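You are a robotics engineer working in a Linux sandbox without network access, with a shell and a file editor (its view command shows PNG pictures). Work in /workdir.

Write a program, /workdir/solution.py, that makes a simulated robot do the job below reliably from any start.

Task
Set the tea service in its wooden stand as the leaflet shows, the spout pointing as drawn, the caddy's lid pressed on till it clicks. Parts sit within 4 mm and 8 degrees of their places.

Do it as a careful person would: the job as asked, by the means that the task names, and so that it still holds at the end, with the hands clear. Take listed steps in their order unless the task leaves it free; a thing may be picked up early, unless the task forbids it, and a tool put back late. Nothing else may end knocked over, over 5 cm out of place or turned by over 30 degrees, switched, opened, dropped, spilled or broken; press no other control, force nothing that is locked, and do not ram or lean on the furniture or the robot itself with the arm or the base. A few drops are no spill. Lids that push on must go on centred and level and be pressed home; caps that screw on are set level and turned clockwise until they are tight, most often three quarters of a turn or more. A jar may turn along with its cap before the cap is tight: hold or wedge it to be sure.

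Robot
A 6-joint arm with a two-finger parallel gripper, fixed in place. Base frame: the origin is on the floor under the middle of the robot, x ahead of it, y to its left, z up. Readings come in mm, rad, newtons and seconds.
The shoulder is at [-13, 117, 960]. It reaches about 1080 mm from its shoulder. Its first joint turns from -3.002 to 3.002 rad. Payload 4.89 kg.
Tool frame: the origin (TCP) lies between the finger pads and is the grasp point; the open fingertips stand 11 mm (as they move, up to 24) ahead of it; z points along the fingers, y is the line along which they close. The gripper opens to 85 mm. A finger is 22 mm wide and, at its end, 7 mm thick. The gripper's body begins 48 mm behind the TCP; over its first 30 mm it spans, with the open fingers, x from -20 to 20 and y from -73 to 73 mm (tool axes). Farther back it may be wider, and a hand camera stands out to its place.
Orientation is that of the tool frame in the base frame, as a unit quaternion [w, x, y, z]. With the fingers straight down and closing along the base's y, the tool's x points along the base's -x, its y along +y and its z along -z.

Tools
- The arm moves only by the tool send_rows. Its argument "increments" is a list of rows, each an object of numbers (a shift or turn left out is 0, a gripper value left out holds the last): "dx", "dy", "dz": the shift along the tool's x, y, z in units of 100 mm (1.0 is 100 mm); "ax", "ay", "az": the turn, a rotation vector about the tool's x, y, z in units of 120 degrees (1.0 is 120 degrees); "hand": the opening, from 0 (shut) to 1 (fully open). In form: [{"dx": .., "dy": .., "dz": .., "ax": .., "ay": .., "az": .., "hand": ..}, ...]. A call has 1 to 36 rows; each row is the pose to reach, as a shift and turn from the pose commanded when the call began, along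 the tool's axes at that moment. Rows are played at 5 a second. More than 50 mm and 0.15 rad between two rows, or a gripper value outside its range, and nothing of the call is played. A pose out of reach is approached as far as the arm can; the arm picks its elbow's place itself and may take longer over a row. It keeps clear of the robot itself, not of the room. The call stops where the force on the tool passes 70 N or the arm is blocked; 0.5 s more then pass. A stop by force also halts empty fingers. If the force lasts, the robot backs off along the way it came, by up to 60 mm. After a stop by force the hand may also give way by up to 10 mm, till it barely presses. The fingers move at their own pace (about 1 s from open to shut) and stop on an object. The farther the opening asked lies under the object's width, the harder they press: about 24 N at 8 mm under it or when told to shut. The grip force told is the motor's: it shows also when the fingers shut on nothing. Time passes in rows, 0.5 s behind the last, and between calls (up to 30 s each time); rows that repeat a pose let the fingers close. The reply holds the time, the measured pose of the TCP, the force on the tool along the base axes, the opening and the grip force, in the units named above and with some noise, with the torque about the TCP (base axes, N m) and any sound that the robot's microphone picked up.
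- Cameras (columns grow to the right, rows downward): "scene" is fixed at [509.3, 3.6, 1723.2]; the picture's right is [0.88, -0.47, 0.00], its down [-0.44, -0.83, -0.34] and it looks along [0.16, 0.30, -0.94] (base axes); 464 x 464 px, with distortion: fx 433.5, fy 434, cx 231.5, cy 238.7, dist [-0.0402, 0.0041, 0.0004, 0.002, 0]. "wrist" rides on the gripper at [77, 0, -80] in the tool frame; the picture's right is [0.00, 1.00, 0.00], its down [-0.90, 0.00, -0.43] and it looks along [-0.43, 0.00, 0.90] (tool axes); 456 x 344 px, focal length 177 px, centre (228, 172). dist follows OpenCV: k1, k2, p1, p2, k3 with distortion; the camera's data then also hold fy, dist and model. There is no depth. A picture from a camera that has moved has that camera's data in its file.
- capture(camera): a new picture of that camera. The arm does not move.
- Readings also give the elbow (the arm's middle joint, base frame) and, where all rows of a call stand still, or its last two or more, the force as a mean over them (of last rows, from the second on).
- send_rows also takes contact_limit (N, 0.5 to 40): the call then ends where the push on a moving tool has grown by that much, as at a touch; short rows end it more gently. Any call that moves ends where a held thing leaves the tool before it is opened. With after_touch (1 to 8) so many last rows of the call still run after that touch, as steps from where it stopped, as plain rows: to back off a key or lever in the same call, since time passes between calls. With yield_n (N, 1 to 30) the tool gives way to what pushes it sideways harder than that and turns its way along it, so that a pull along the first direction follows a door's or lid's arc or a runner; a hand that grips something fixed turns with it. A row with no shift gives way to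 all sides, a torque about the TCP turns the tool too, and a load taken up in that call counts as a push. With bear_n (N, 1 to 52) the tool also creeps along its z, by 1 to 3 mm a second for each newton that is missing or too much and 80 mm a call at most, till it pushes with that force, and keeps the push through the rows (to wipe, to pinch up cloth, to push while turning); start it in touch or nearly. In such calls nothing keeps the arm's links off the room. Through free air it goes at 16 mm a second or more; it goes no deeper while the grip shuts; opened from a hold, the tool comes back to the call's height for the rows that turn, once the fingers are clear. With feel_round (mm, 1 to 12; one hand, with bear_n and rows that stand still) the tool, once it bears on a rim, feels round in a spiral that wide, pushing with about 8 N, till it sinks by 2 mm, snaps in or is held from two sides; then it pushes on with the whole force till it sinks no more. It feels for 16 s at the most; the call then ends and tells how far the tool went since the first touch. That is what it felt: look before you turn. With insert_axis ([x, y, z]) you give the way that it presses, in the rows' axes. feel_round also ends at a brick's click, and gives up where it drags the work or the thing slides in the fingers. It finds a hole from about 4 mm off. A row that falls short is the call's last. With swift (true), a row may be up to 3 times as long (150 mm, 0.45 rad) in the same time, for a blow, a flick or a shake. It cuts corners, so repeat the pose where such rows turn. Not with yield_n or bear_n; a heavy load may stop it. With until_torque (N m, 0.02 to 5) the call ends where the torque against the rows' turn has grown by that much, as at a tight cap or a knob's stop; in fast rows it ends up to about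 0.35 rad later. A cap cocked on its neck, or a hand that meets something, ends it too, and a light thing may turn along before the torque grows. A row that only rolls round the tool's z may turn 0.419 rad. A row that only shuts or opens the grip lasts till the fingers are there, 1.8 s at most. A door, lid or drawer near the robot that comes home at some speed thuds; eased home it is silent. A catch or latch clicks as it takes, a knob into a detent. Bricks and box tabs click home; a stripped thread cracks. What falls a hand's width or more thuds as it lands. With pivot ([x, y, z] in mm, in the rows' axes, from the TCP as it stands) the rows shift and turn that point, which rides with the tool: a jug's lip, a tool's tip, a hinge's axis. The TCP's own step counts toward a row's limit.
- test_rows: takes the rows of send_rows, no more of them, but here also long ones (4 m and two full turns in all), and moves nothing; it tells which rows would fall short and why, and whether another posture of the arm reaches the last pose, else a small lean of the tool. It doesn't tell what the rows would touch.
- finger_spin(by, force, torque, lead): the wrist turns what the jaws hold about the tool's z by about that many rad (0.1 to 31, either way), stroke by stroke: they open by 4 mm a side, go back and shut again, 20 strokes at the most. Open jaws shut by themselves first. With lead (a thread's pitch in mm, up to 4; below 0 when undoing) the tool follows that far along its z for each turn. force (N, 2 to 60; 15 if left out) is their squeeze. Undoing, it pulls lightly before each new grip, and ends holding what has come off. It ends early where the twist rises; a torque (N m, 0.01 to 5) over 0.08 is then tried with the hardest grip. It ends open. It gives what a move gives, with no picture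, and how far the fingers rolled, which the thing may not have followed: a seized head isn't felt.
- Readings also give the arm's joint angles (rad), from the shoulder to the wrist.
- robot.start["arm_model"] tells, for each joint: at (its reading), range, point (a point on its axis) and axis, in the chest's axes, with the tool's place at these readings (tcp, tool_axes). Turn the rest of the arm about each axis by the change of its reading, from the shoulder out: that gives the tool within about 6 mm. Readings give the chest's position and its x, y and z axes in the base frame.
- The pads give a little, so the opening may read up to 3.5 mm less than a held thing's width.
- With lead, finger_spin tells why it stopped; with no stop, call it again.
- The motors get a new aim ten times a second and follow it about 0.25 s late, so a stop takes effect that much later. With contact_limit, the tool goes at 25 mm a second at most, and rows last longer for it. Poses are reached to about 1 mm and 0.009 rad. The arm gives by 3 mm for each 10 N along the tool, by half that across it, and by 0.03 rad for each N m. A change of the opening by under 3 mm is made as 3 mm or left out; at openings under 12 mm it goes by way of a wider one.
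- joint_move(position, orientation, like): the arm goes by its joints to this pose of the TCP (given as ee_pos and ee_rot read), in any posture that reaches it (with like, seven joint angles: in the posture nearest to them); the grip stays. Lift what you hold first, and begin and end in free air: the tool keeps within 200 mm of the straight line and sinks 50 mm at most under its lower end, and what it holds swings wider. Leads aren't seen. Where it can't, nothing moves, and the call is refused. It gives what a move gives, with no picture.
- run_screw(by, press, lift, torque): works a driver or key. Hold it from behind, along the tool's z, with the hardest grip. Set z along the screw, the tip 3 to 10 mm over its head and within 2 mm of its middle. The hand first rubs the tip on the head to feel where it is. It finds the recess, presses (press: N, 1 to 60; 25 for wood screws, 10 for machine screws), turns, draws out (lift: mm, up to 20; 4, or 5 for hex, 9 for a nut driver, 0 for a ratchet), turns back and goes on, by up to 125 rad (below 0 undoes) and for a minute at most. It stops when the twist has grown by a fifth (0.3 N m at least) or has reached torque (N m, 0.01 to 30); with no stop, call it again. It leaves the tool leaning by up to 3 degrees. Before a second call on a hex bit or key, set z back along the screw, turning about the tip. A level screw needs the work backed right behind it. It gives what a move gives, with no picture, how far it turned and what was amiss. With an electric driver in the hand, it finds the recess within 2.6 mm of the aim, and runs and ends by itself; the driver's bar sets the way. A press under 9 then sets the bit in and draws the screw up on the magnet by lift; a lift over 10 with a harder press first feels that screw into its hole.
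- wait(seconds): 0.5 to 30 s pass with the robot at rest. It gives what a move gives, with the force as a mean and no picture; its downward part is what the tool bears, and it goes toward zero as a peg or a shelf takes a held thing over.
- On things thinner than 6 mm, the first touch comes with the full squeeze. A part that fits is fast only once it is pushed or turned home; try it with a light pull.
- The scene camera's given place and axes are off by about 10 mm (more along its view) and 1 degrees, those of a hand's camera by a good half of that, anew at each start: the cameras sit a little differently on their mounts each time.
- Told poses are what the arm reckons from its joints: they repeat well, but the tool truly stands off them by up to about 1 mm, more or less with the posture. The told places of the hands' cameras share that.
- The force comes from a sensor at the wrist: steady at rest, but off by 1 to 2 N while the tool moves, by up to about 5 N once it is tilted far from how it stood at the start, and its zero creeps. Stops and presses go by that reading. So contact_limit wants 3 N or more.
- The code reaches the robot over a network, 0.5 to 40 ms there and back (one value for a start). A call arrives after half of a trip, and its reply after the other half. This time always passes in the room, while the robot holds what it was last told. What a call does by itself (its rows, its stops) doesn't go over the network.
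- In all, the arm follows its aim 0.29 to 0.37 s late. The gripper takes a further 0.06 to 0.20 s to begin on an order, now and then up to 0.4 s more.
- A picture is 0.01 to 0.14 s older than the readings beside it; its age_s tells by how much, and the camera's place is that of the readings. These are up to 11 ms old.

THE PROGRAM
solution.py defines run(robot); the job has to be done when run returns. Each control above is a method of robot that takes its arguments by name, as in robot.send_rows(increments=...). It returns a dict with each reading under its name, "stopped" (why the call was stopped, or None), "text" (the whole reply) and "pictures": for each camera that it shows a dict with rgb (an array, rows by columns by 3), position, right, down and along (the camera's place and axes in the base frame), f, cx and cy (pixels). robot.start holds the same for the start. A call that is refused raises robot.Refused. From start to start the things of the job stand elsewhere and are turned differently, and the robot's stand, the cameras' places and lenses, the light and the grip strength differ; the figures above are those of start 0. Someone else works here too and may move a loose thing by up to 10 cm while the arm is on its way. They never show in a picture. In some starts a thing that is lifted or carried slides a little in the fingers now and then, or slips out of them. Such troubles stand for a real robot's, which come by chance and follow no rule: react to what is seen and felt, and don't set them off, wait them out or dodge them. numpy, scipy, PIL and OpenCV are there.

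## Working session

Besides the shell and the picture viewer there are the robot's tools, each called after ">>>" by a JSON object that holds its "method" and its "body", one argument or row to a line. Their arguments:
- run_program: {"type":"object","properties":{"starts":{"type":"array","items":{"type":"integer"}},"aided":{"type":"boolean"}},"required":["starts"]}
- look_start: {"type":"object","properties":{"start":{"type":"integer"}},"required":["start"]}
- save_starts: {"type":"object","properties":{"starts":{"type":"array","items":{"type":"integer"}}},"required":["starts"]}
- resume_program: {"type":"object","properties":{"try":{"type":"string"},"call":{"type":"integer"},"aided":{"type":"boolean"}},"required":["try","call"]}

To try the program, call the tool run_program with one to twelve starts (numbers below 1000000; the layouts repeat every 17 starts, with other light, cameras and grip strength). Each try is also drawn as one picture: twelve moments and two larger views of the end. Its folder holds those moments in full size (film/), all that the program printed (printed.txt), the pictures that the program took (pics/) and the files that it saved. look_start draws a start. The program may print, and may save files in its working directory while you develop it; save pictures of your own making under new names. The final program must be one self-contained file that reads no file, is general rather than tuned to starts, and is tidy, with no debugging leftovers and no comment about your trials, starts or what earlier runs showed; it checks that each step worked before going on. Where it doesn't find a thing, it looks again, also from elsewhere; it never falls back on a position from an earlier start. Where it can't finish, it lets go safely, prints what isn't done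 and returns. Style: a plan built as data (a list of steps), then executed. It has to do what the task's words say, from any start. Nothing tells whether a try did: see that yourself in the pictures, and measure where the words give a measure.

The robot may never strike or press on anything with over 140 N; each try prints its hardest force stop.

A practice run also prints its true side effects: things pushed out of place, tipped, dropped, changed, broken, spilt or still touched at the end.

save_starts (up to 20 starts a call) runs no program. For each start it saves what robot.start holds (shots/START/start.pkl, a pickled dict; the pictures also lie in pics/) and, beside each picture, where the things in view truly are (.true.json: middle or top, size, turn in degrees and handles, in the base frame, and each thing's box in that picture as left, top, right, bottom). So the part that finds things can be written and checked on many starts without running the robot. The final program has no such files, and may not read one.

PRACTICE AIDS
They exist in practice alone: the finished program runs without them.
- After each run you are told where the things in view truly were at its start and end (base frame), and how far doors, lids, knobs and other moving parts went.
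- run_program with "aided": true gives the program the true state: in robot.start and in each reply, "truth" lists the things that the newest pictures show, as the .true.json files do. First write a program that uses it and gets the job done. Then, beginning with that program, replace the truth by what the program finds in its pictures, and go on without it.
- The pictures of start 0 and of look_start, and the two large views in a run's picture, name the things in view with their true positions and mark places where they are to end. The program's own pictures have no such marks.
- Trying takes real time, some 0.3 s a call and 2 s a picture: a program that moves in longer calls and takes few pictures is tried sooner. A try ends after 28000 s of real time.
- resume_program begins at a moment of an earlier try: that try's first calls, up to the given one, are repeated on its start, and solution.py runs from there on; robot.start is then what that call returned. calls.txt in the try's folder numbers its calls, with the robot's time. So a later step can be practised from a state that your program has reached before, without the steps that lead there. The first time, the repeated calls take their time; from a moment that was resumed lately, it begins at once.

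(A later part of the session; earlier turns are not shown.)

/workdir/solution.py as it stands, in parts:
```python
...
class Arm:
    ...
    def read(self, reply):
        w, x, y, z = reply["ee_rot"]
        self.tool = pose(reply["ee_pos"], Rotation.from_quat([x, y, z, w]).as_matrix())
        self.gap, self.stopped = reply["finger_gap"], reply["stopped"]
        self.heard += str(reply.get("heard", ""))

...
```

View /workdir/tmp/ends.png

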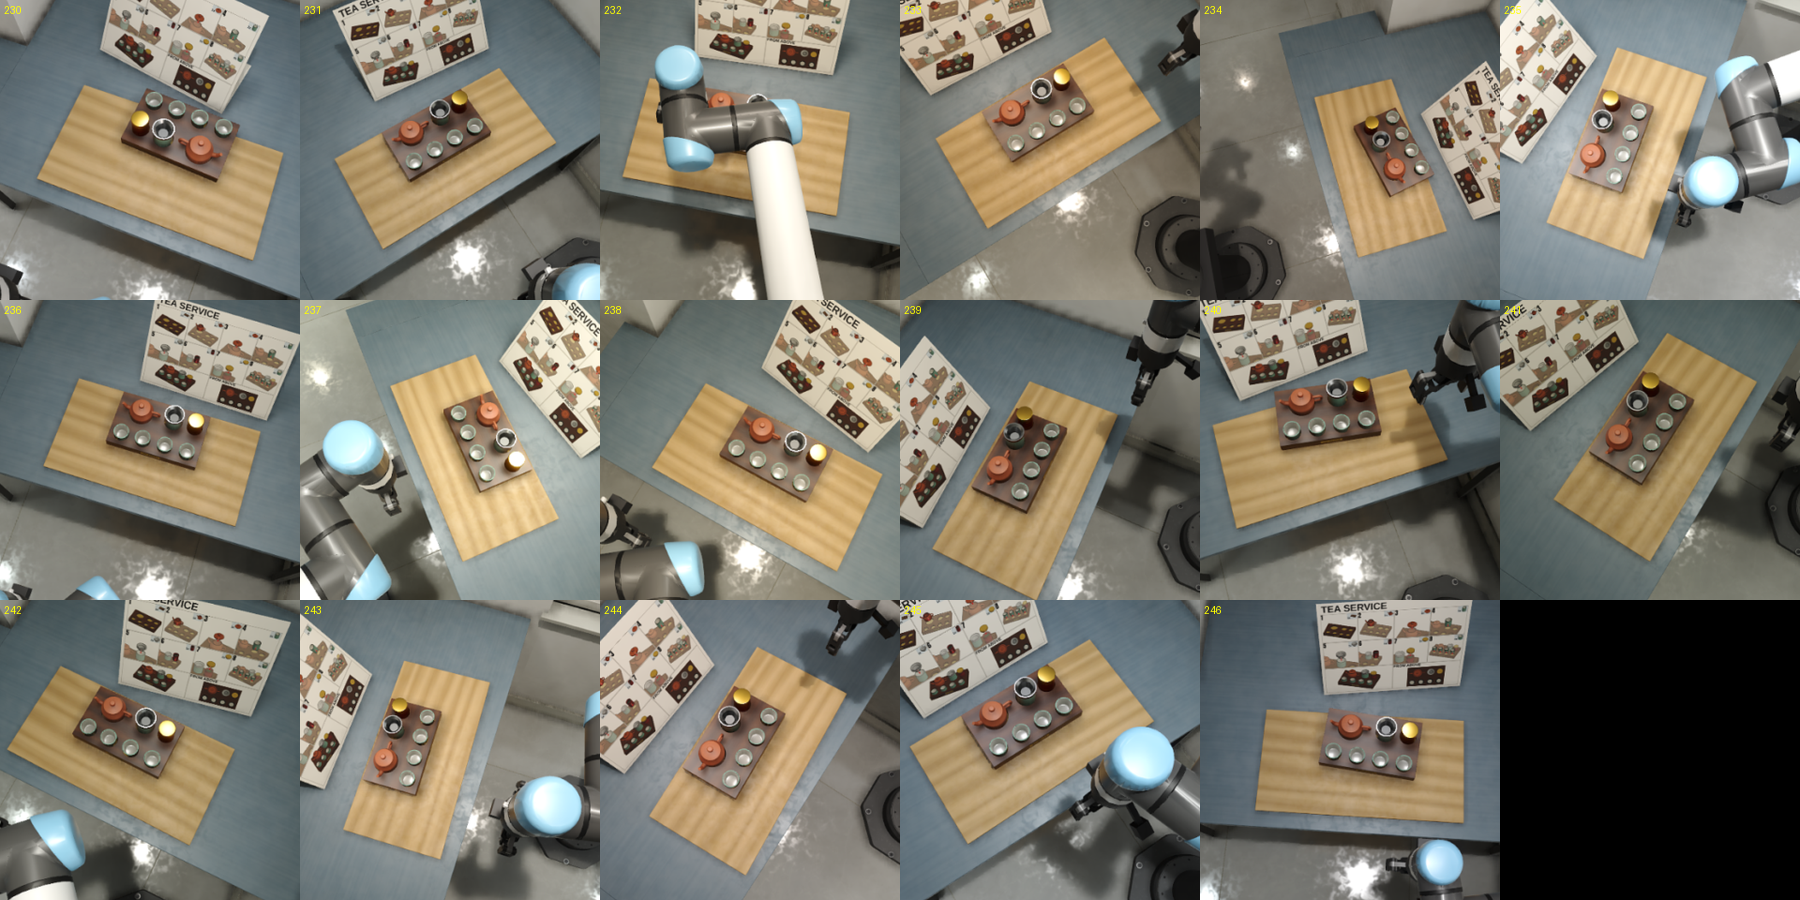

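```bash
cd /workdir && sed -n '1225,1683p' solution.py
```

```text
            (280, 240, [(x, y) for x in (380, -380) for y in (-100, 100)])]

Held = namedtuple("Held", "name grasp")


class Scene:
    """What is known of the things on the table, and the moves that find it out."""

    def __init__(self, robot):
        self.robot, self.arm, self.mount = robot, Arm(robot), Mount()
        self.tray = self.stand = self.held = None
        self.parts, self.vacated = {}, []
        self.sought, self.searches = set(), 0
        self.home = self.arm.tool

    def missing(self):
        return [name for name in PARTS if name not in self.parts and not (self.held and self.held.name == name)]

    def known(self, *without):
        return [self.tray, self.stand] + [body for name, body in self.parts.items() if name not in without]

    def covered(self, name):
        """Whether a part has its lid on."""
        step = LIDS.get(name)
        if step is None or step.part not in self.parts:
            return False
        return np.linalg.norm(carry(self.parts[name].pose, step.seat) - self.parts[step.part].pose[:3, 3]) < 12

    def note(self, name, body):
        """Records a part's pose; one that was fitted with its lid on tells the lid's pose too."""
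        self.parts[name] = Body(SHAPES[PARTS[name]], body.pose)
        if body.shape is COVERED.get(name):
            step = LIDS[name]
            self.parts[step.part] = Body(SHAPES[step.part], body.pose @ pose(step.seat))

    def carried(self):
        if not self.held:
            return []
        return [Body(SHAPES[PARTS[self.held.name]], self.arm.tool @ inverse(self.held.grasp.tool))]

    def obstacles(self, *without):
        """The known bodies, the table, and the slope behind them all where the leaflet stands."""
        if self.tray is None:
            return []
        back = self.tray.pose[:3, 1]
        corners = np.vstack([carry(p, box_points(-s.size / 2, s.size / 2, 1e4)) for s, p in self.known()[:2]]
                            + [carry(p, s.skin) for s, p in [*self.parts.values(), *self.vacated]])
        table = shifted(self.tray.pose, -UP * TRAY.size[2])
        foot = table[:3, 3] + back * (((corners - table[:3, 3]) @ back).max() + 15)
        slope = pose(foot, tipped(-60, bearing(back)) @ about_z(bearing(back))) @ pose((300, 0, 0))
        return self.known(*without) + [Body(TABLE, table), Body(LEAFLET, slope)]

    @property
    def floor(self):
        """The height at which the empty hand passes over everything."""
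        return self.stand.pose[2, 3] + 90

    def look(self):
        picture = self.robot.capture(camera="wrist")["pictures"]["wrist"]
        return View(picture, self.mount, self.arm.tool, self.arm.gap)

    def travel(self, goal):
        """Takes the hand up, across and down; what it holds goes no higher than it must."""
        arm = self.arm
        if self.held:
            shape = SHAPES[PARTS[self.held.name]]
            skin = np.column_stack([carry(inverse(self.held.grasp.tool), shape.skin), [(4, 17)] * len(shape.skin)])
            line = low_way(arm.aim, goal, shape.radius + 22, self.tray, self.parts.values())
            points, stride = np.vstack([hand_points(round(arm.gap)), skin]), 2
        else:
            start = raised(arm.aim, self.floor)
            line = [start] + between(start, raised(goal, self.floor), 10)
            points, stride = hand_points(FULL_OPENING), 4
        arc = lowest_arc(line, points, self.obstacles())
        pause = [] if self.held else arc[:1]
        arm.go([*pause, *arc[:-1:stride], arc[-1], arc[-1], goal], pace=48)

    def park(self):
        self.travel(self.home)

    def view_of(self, target, yaw, lean, distance):
        self.travel(view_pose(target, yaw, lean, distance, self.obstacles(), self.floor))
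        return self.look()

    def spot_stand(self):
        """Looks down from high up, in one direction after another, till the stand shows."""
        for toward in (25, -10, 55, -45):
            self.arm.go([raised(self.arm.aim, 1000), pose(SHOULDER + 560 * heading(toward) + 160 * UP, DOWN)])
            view = self.look()
            match, stand = find_stand(view, range(716, 840, 30) if self.stand is None else [self.stand.pose[2, 3]])
            if match > 0.45:
                self.stand = fit(stand, [view], widths=(3, 2, 1.4, 1), stiffness=LEVEL)
                return view
        raise Trouble("the stand is not to be seen")

    def calibrate(self):
        """Fits the stand and the camera's offset to views from all round, then finds the tray and the parts."""
        self.tray, self.mount.error = None, np.zeros(6)
        views = [self.spot_stand()]
        rounds = ([(-200, -50, 0, 210), (200, 10, 0, 210)],
                  [(0, 80, 20, 150), (0, 40, -12, 150), (0, -20, 25, 150), (0, -40, -12, 150), (0, -100, 20, 150)])
        for shots in rounds:
            middle = self.stand.pose[:3, 3]
            views += [self.view_of(middle + [-110 * bool(side), side, 0], *shot) for side, *shot in shots]
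            self.stand = fit(self.stand, views, (), (6, 4, 3, 2, 1.4, 1, 0.7), LEVEL, mount=self.mount)
        if support(self.stand, views) < 0.65:
            raise Trouble("the stand's pictures do not agree")
        for view in views:
            view.free = view.unhidden()
        self.mount.cast = colour_cast(self.stand, views)
        self.tray = find_tray(self.stand, views)
        self.search(views)

    def spot_lids(self, views):
        """Looks for missing parts on the rims that they belong on."""
        for step in map(STEPS.get, self.missing()):
            if step.base in self.parts:
                guess = Body(SHAPES[step.part], self.parts[step.base].pose @ pose(step.seat))
                spot = middle_of(guess)
                sighting = search_part(guess.shape, spot, best_views(views, spot, 3), self.known(), [guess], reach=9)
                if sighting.sure and middle_of(sighting.body)[2] > spot[2] - 8:
                    self.parts[step.part] = sighting.body

    def spot_covered(self, views, margin):
        """Looks for missing lids together with their parts, wherever the two stand or lie."""
        for base, step in LIDS.items():
            if step.part in self.missing():
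                others, bare = self.known(base), self.parts.get(base)
                for body in find_parts(COVERED[base], TELLING[base] + TELLING[step.part], 1, views, others, margin):
                    near = best_views(views, middle_of(body), 4)
                    to_beat = judge(bare, near, others).gain if bare else 0
                    if (not bare or clash(body, bare)) and judge(body, near, others).gain > to_beat:
                        self.note(base, body)

    def spot_parts(self, views, margin):
        """Finds missing parts in the views; like parts are named after the nearest pockets."""
        for kind, telling in TELLING.items():
            names = [name for name in self.missing() if PARTS[name] == kind]
            found = find_parts(SHAPES[kind], telling, len(names), views, self.known(), margin) if names else []
            if found:
                seats = carry(self.stand.pose, [STEPS[name].seat for name in names])
                ways = np.linalg.norm(seats[:, None] - [middle_of(body) for body in found], axis=2)
                self.parts.update((names[i], found[j]) for i, j in zip(*linear_sum_assignment(np.sqrt(ways))))
        self.spot_covered(views, margin)
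        self.spot_lids(views)

    def search(self, views=()):
        """Looks over the table for the missing parts, from more places and farther out each time."""
        views, yaw = list(views), (0, -40, 40)[self.searches % 3]
        for margin, distance, spots in SEARCHES:
            if self.sought.issuperset(self.missing()):
                break
            spots = spots if views else spots + [(0, 60), (0, -60)]
            views += [self.view_of(carry(self.tray.pose, (x, y, 0)), yaw, 10, distance) for x, y in spots]
            self.spot_parts(views, margin)
        self.searches += bool(views and self.missing())
        self.sought = set(self.missing())

    def measure(self, name):
        """Looks at a part from two sides and fits it anew; forgets it, and its neighbours, if they aren't there."""
        body = self.parts[name]
        spot = middle_of(body)
        turns = sorted((-45, 45), key=lambda yaw: abs(posture(self.arm.aim).roll + yaw))
        views = [self.view_of(spot, yaw, 10, 110) for yaw in turns]
        self.spot_lids(views)
        group = [name]
        if self.covered(name):
            group, body = [name, LIDS[name].part], Body(COVERED[name], body.pose)
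        sighting = search_part(body.shape, spot, views, self.known(*group), [body])
        if sighting.sure:
            self.note(name, stood_up(sighting, views, self.known(*group)))
            if self.on_stand(sighting.body):
                self.refit_stand(views)
        else:
            self.parts = {other: body for other, body in self.parts.items() if other not in group}
        for other, body in list(self.parts.items()):
            if other not in group and np.linalg.norm(middle_of(body) - spot) < 130 and not self.on_stand(body):
                sighting = search_part(body.shape, middle_of(body), views, self.known(other), [body], reach=6)
                if sighting.area > 2 * body.shape.radius * body.shape.height and not sighting.sure:
                    del self.parts[other]

    def on_stand(self, body):
        return (np.abs(carry(inverse(self.stand.pose), middle_of(body))[:2]) < STAND.size[:2] / 2).all()

    def locate(self, name):
        """Measures a part, after a search for it and for all parts that have gone missing lately."""
        for _ in range(3):
            self.sought.discard(name)
            self.search()
            if name not in self.parts:
                break
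            count = len(self.parts)
            self.measure(name)
            if len(self.parts) == count:
                break
        if name not in self.parts:
            raise Trouble("it is not to be seen")

    def refit_stand(self, views):
        """Follows a small shift of the stand; tells whether it is borne out."""
        others = self.known()[2:] + self.carried()
        stand = fit(self.stand, views, others, (4, 3, 2, 1.4, 1, 0.7), (0, 0, 1e6, 1e9, 1e9, 0))
        before, after = (support(body, views, others) for body in (self.stand, stand))
        if after > max(0.6, before + 0.06) and moved(stand, self.stand) > (1.5 if len(views) > 1 else 4):
            self.stand = stand
        return max(before, after) > 0.6

    def review(self):
        """Looks over everything, and looks closer at what isn't as it was."""
        views = [self.view_of(carry(self.tray.pose, (x, 0, 0)), 0, 10, 190) for x in (-170, 0, 170)]
        if not self.refit_stand(views):
            self.spot_stand()
            views = [self.view_of(self.stand.pose[:3, 3], yaw, 10, 170) for yaw in (-50, 0, 50)]
            if not self.refit_stand(views):
                raise Trouble("the stand is not to be seen")
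        self.spot_lids(views)
        for name, body in list(self.parts.items()):
            sighting = judge(body, best_views(views, middle_of(body), 2), self.known(name))
            if not sighting.sure and not self.held and name in self.parts:
                self.measure(name)


# ------------------------------------------------------------------ the job

class Job(Scene):
    """Carries out the steps and checks them."""

    def ready(self, step):
        return step.base == "stand" or self.in_place(STEPS[step.base])

    def seat(self, step):
        if not self.ready(step):
            raise Trouble(f"the {step.base} is not in its place")
        return self.parts.get(step.base, self.stand).pose @ pose(step.seat)

    def in_place(self, step):
        if step.part not in self.parts or not self.ready(step):
            return False
        error = inverse(self.seat(step)) @ self.parts[step.part].pose
        turned = abs(bearing(error[:3, 0])) if SHAPES[PARTS[step.part]].keyed else 0
        return max(np.hypot(*error[:2, 3]), abs(error[2, 3])) < 3.5 and tilt_of(error) < 6 and turned < 5

    def done(self, step):
        return self.in_place(step) and (self.latched(step) or not step.clicks)

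    def latched(self, step):
        """Whether a lid has clicked, and so is one with its base."""
        return step.clicks and any(sound in self.arm.heard for sound in ("snap", "click"))

    def set_downs(self, name, extra):
        """Poses on free spots of the tray, where a part can wait for another grip."""
        shape = SHAPES[PARTS[name]]
        attitudes = [(0, np.eye(3))] + [(6, tipped(tilt, 0)) for tilt in (87, -87) if not shape.keyed]
        return [target for spot in free_spots(self.tray, self.known()[1:], 3) for more, axes in attitudes
                for target in all_round(resting(shape, spot, axes), extra + more)]

    def releases(self, step):
        """The part's seat, or else places on the way there."""
        shape, seat = SHAPES[PARTS[step.part]], levelled(self.seat(step))
        targets = [(0.0, seat)] + all_round(seat, 4.0 * shape.keyed)[1:]
        return Releases(shape, targets + self.set_downs(step.part, 6.0), self.obstacles(step.part))

    def places_aside(self, name):
        return Releases(SHAPES[PARTS[name]], self.set_downs(name, 0.0), self.obstacles(name))

    def pick(self, name, releases):
        """Grips a part so that it can be left in one of the poses; tells whether such a grip is free."""
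        arm, part = self.arm, self.parts[name]
        grasp = choose_grasp(PARTS[name], part, releases)
        if grasp is None:
            return False
        tool, grip = part.pose @ grasp.tool, grasp.grip
        arm.opening = min(grip.width + PLAY, FULL_OPENING)
        self.travel(backed(tool, 55))
        if not judge(part, [self.look()], self.known(name)).sure:
            raise Trouble("it has moved")
        if arm.feel(tool, 5, 6):
            raise Trouble("the fingers met something")
        arm.set_gap(0)
        if abs(arm.gap - grip.width) > 6:
            raise Trouble("the grip missed")
        if self.covered(name):
            del self.parts[LIDS[name].part]
        self.vacated.append(self.parts.pop(name))
        place = inverse(arm.tool) @ part.pose
        centred = shifted(place, (0, -carry(place, UP * grip.level)[1], 0))
        self.held = Held(name, Grasp(grip, inverse(centred)))
        return True

    def make_room(self, name):
        """Sets the nearest loose part aside from one that cannot be gripped."""
        spot = middle_of(self.parts[name])
        near = sorted((np.linalg.norm(middle_of(body) - spot), other) for other, body in self.parts.items()
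                      if other != name and not self.in_place(STEPS[other]))
        for other in (other for distance, other in near if distance < 120):
            self.locate(other)
            if self.pick(other, self.places_aside(other)):
                return self.put_aside()
        raise Trouble("no grip is free")

    def check_hold(self, view):
        """Measures the held part in the hand; tells whether it has slid."""
        name, (grip, tool) = self.held
        before = Body(SHAPES[PARTS[name]], inverse(tool))
        around = [Body(shape, inverse(view.tool) @ place) for shape, place in self.known()]
        sighting = search_hold(before, carry(before.pose, UP * grip.level), view.from_hand(), around)
        slid = sighting.sure and moved(sighting.body, before) > 2.5 + 0.04 * before.shape.span
        if slid:
            self.held = Held(name, Grasp(grip, inverse(sighting.body.pose)))
        return slid

    def hover(self, step):
        """Brings the held part over its target, with the hold and the stand checked; gives the tool's goal."""
        for _ in range(4):
            tool = self.releases(step).best(self.held.grasp, self.arm.tool)[1]
            if tool is None:
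                raise Trouble("there is no room to leave it")
            self.travel(shifted(tool, UP * (step.depth + 14)))
            view, stand = self.look(), self.stand
            slid = self.check_hold(view)
            if self.on_stand(self.carried()[0]) and not self.refit_stand([view]):
                raise Trouble("the stand has moved")
            if not slid and self.stand is stand:
                break
        return tool

    def put(self, step):
        """Lowers the held part till it rests; if it meets the rim, looks again and then feels for the opening."""
        arm = self.arm
        for _ in range(2):
            tool = self.hover(step)
            arm.go([shifted(tool, UP * (step.depth + 5))])
            arm.feel(shifted(tool, -UP * 12), 1.2, 4)
            if arm.tool[2, 3] - tool[2, 3] < step.depth / 2 or self.latched(step) or not self.holding():
                break
        else:
            arm.bear_down(10, feel_round=5)
        self.let_go()

    def holding(self):
        return self.held is not None and self.arm.gap > 0.6 * self.held.grasp.grip.width

    def let_go(self):
        """Opens the hand where it is and draws it clear."""
        arm, name = self.arm, self.held.name
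        if self.holding():
            self.parts[name] = self.carried()[0]
        arm.set_gap(arm.gap + PLAY)
        self.held = None
        arm.back_off(45)
        arm.opening = FULL_OPENING

    def press(self, step):
        """Presses on the middle of a lid with the shut fingers, harder and harder till it clicks."""
        arm, lid = self.arm, self.parts[step.part]
        top = levelled(lid.pose) @ pose(UP * lid.shape.height)
        touch = pose(axes=DOWN) @ pose(-UP * fingertip(0))
        tools = [place @ pose(axes=tipped(lean, 0)) @ touch for lean in (0, -12, -24) for _, place in all_round(top)]
        tool = min(tools, key=lambda t: pose_strain(t) + crowding(t, 0, self.obstacles(step.part, step.base)))
        self.travel(shifted(tool, UP * 25))
        arm.set_gap(0)
        arm.go([shifted(tool, UP * 6)])
        if arm.feel(shifted(tool, -UP * 6), 1.2, 4):
            for force in (10, 16, 22, 28, 34, 40, 46, 52, 52):
                if not self.latched(step):
                    arm.bear_down(force)
        arm.back_off(50)
        arm.set_gap(FULL_OPENING)

    def advance(self, step):
        """Takes a step one move further; tells whether a fresh look shows it done."""
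        if self.held and self.held.name != step.part:
            self.put_aside()
        if not self.held:
            self.locate(step.part)
            if step.clicks and self.in_place(step) and not self.latched(step):
                self.press(step)
                self.locate(step.part)
            if self.done(step):
                return True
            if self.latched(step) and self.covered(step.base):
                self.locate(step.base)
                return False
            lid_first = self.covered(step.part) and not self.latched(LIDS[step.part])
            if lid_first or not self.pick(step.part, self.releases(step)):
                self.make_room(step.part)
                return False
            if step.clicks:
                self.arm.heard = ""
        self.put(step)
        return False

    def recover(self):
        """Draws the hand clear after a trouble and takes stock."""
        arm = self.arm
        arm.play([arm.aim] * 3)
        if self.held and not self.holding():
            self.let_go()
        elif not self.held and arm.opening == 0:
            arm.set_gap(arm.gap + PLAY)
        arm.go([raised(arm.aim, self.floor)], pace=15)
        if self.held:
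            self.check_hold(self.look())
        else:
            arm.opening = FULL_OPENING
        self.review()

    def put_aside(self):
        """Leaves the held part on a free spot."""
        if self.holding():
            tool = self.places_aside(self.held.name).best(self.held.grasp, self.arm.tool)[1]
            if tool is not None:
                self.travel(shifted(tool, UP * 20))
            self.arm.feel(shifted(self.arm.aim, -UP * 200), 2, 4)
        self.let_go()

    def carry_out(self, step):
        """Works at a step till it is done, or till the same trouble has come up four times."""
        troubles = []
        for _ in range(12):
            try:
                if not self.ready(step) or self.advance(step):
                    break
            except TROUBLES as trouble:
                print(f"{step.part}: {trouble}")
                attempt(step.part, self.recover, tries=2)
                troubles.append(str(trouble))
                if troubles.count(str(trouble)) == 4:
                    break
        if self.held:
            attempt(step.part, self.put_aside, tries=3)


def attempt(subject, action, tries):
    """Runs an action till it goes through, reporting each trouble; tells whether it did."""
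    for _ in range(tries):
        try:
            action()
            return True
        except TROUBLES as trouble:
            print(f"{subject}: {trouble}")
    return False


def run(robot):
    job = Job(robot)
    if not attempt("survey", job.calibrate, tries=4):
        print("Not done: the stand was not found, so nothing was set in it.")
        return
    for _ in range(3):
        for step in PLAN:
            if not job.done(step):
                job.carry_out(step)
        attempt("last look", job.review, tries=2)
        left = [step.part for step in PLAN if not job.done(step)]
        if not left:
            break
    attempt("parking", job.park, tries=1)
    print("Not done: " + ", ".join(left) if left else "The tea service is set.")
```

```bash
cd /workdir && ls runs/028_start232/film && tail -5 runs/028_start232/calls.txt | cut -c1-220; echo; tail -3 runs/028_start233/calls.txt | cut -c1-220; cat runs/028_start232/printed.txt; python - <<'EOF'
import ast,re
src=open('/workdir/solution.py').read(); t=ast.parse(src)
names=set()
for n in ast.walk(t):
    if isinstance(n,(ast.FunctionDef,ast.ClassDef)): names.add(n.name)
    if isinstance(n,ast.alias): names.add(n.asname or n.name)
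for n in t.body:
    if isinstance(n,ast.Assign):
        names|={x.id for tg in n.targets for x in ast.walk(tg) if isinstance(x,ast.Name)}
print('used once only:',[n for n in names if len(re.findall(r'\b%s\b'%re.escape(n),src))<2])
EOF
```

```text
00_0s.png
01_25s.png
02_96s.png
03_118s.png
04_149s.png
05_179s.png
06_227s.png
07_278s.png
08_330s.png
09_393s.png
10_498s.png
11_581s.png
252 574.9 s send_rows
253 574.9 s capture
254 577.5 s send_rows
255 577.5 s capture
256 581.0 s send_rows

229 511.5 s send_rows
230 511.5 s capture
231 514.4 s send_rows
strainer: it has moved
The tea service is set.
used once only: []
```

View /workdir/runs/028_start232/film.png

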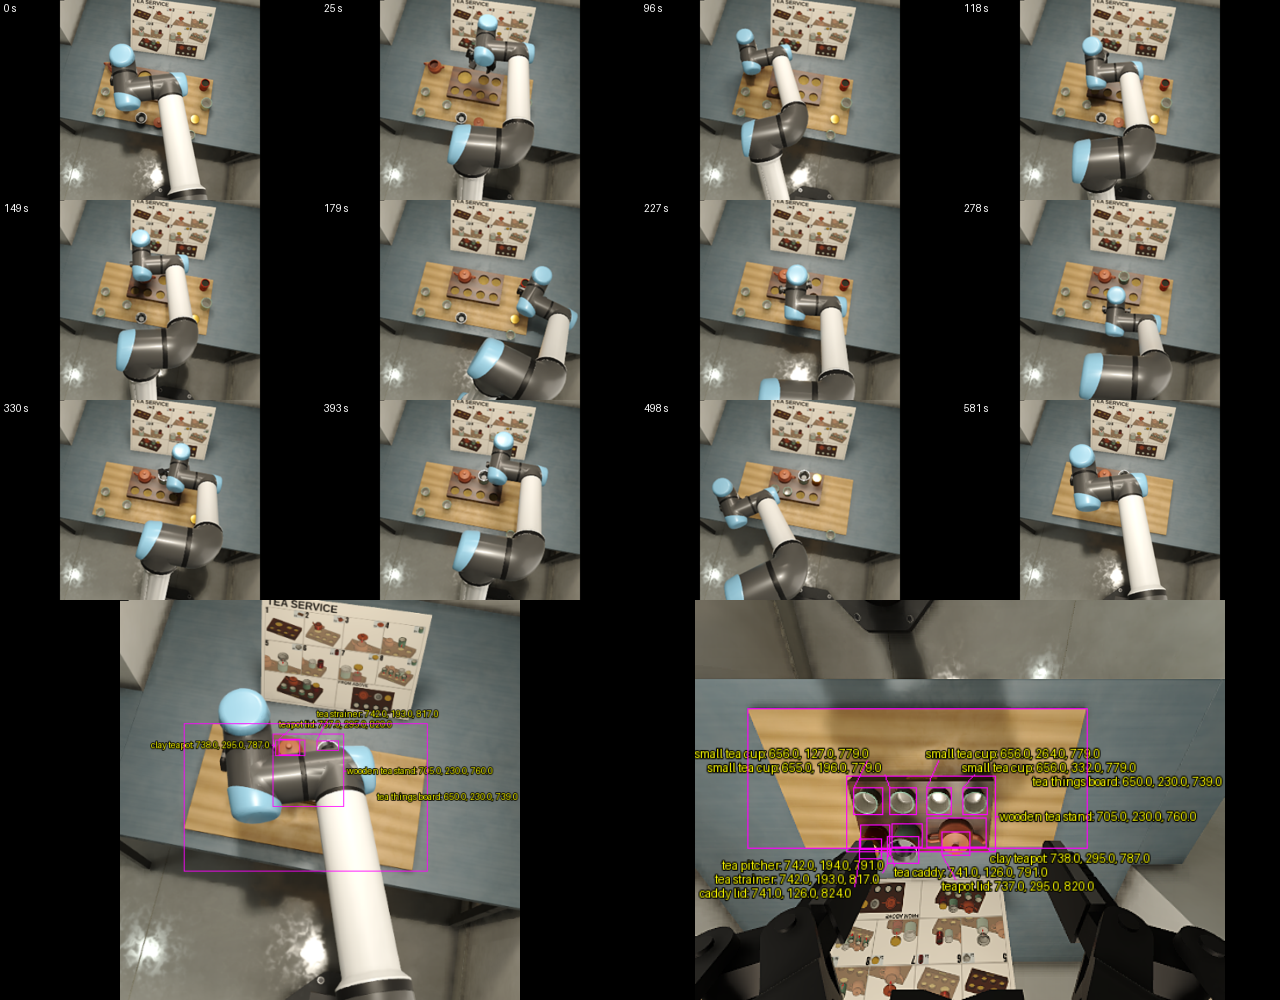

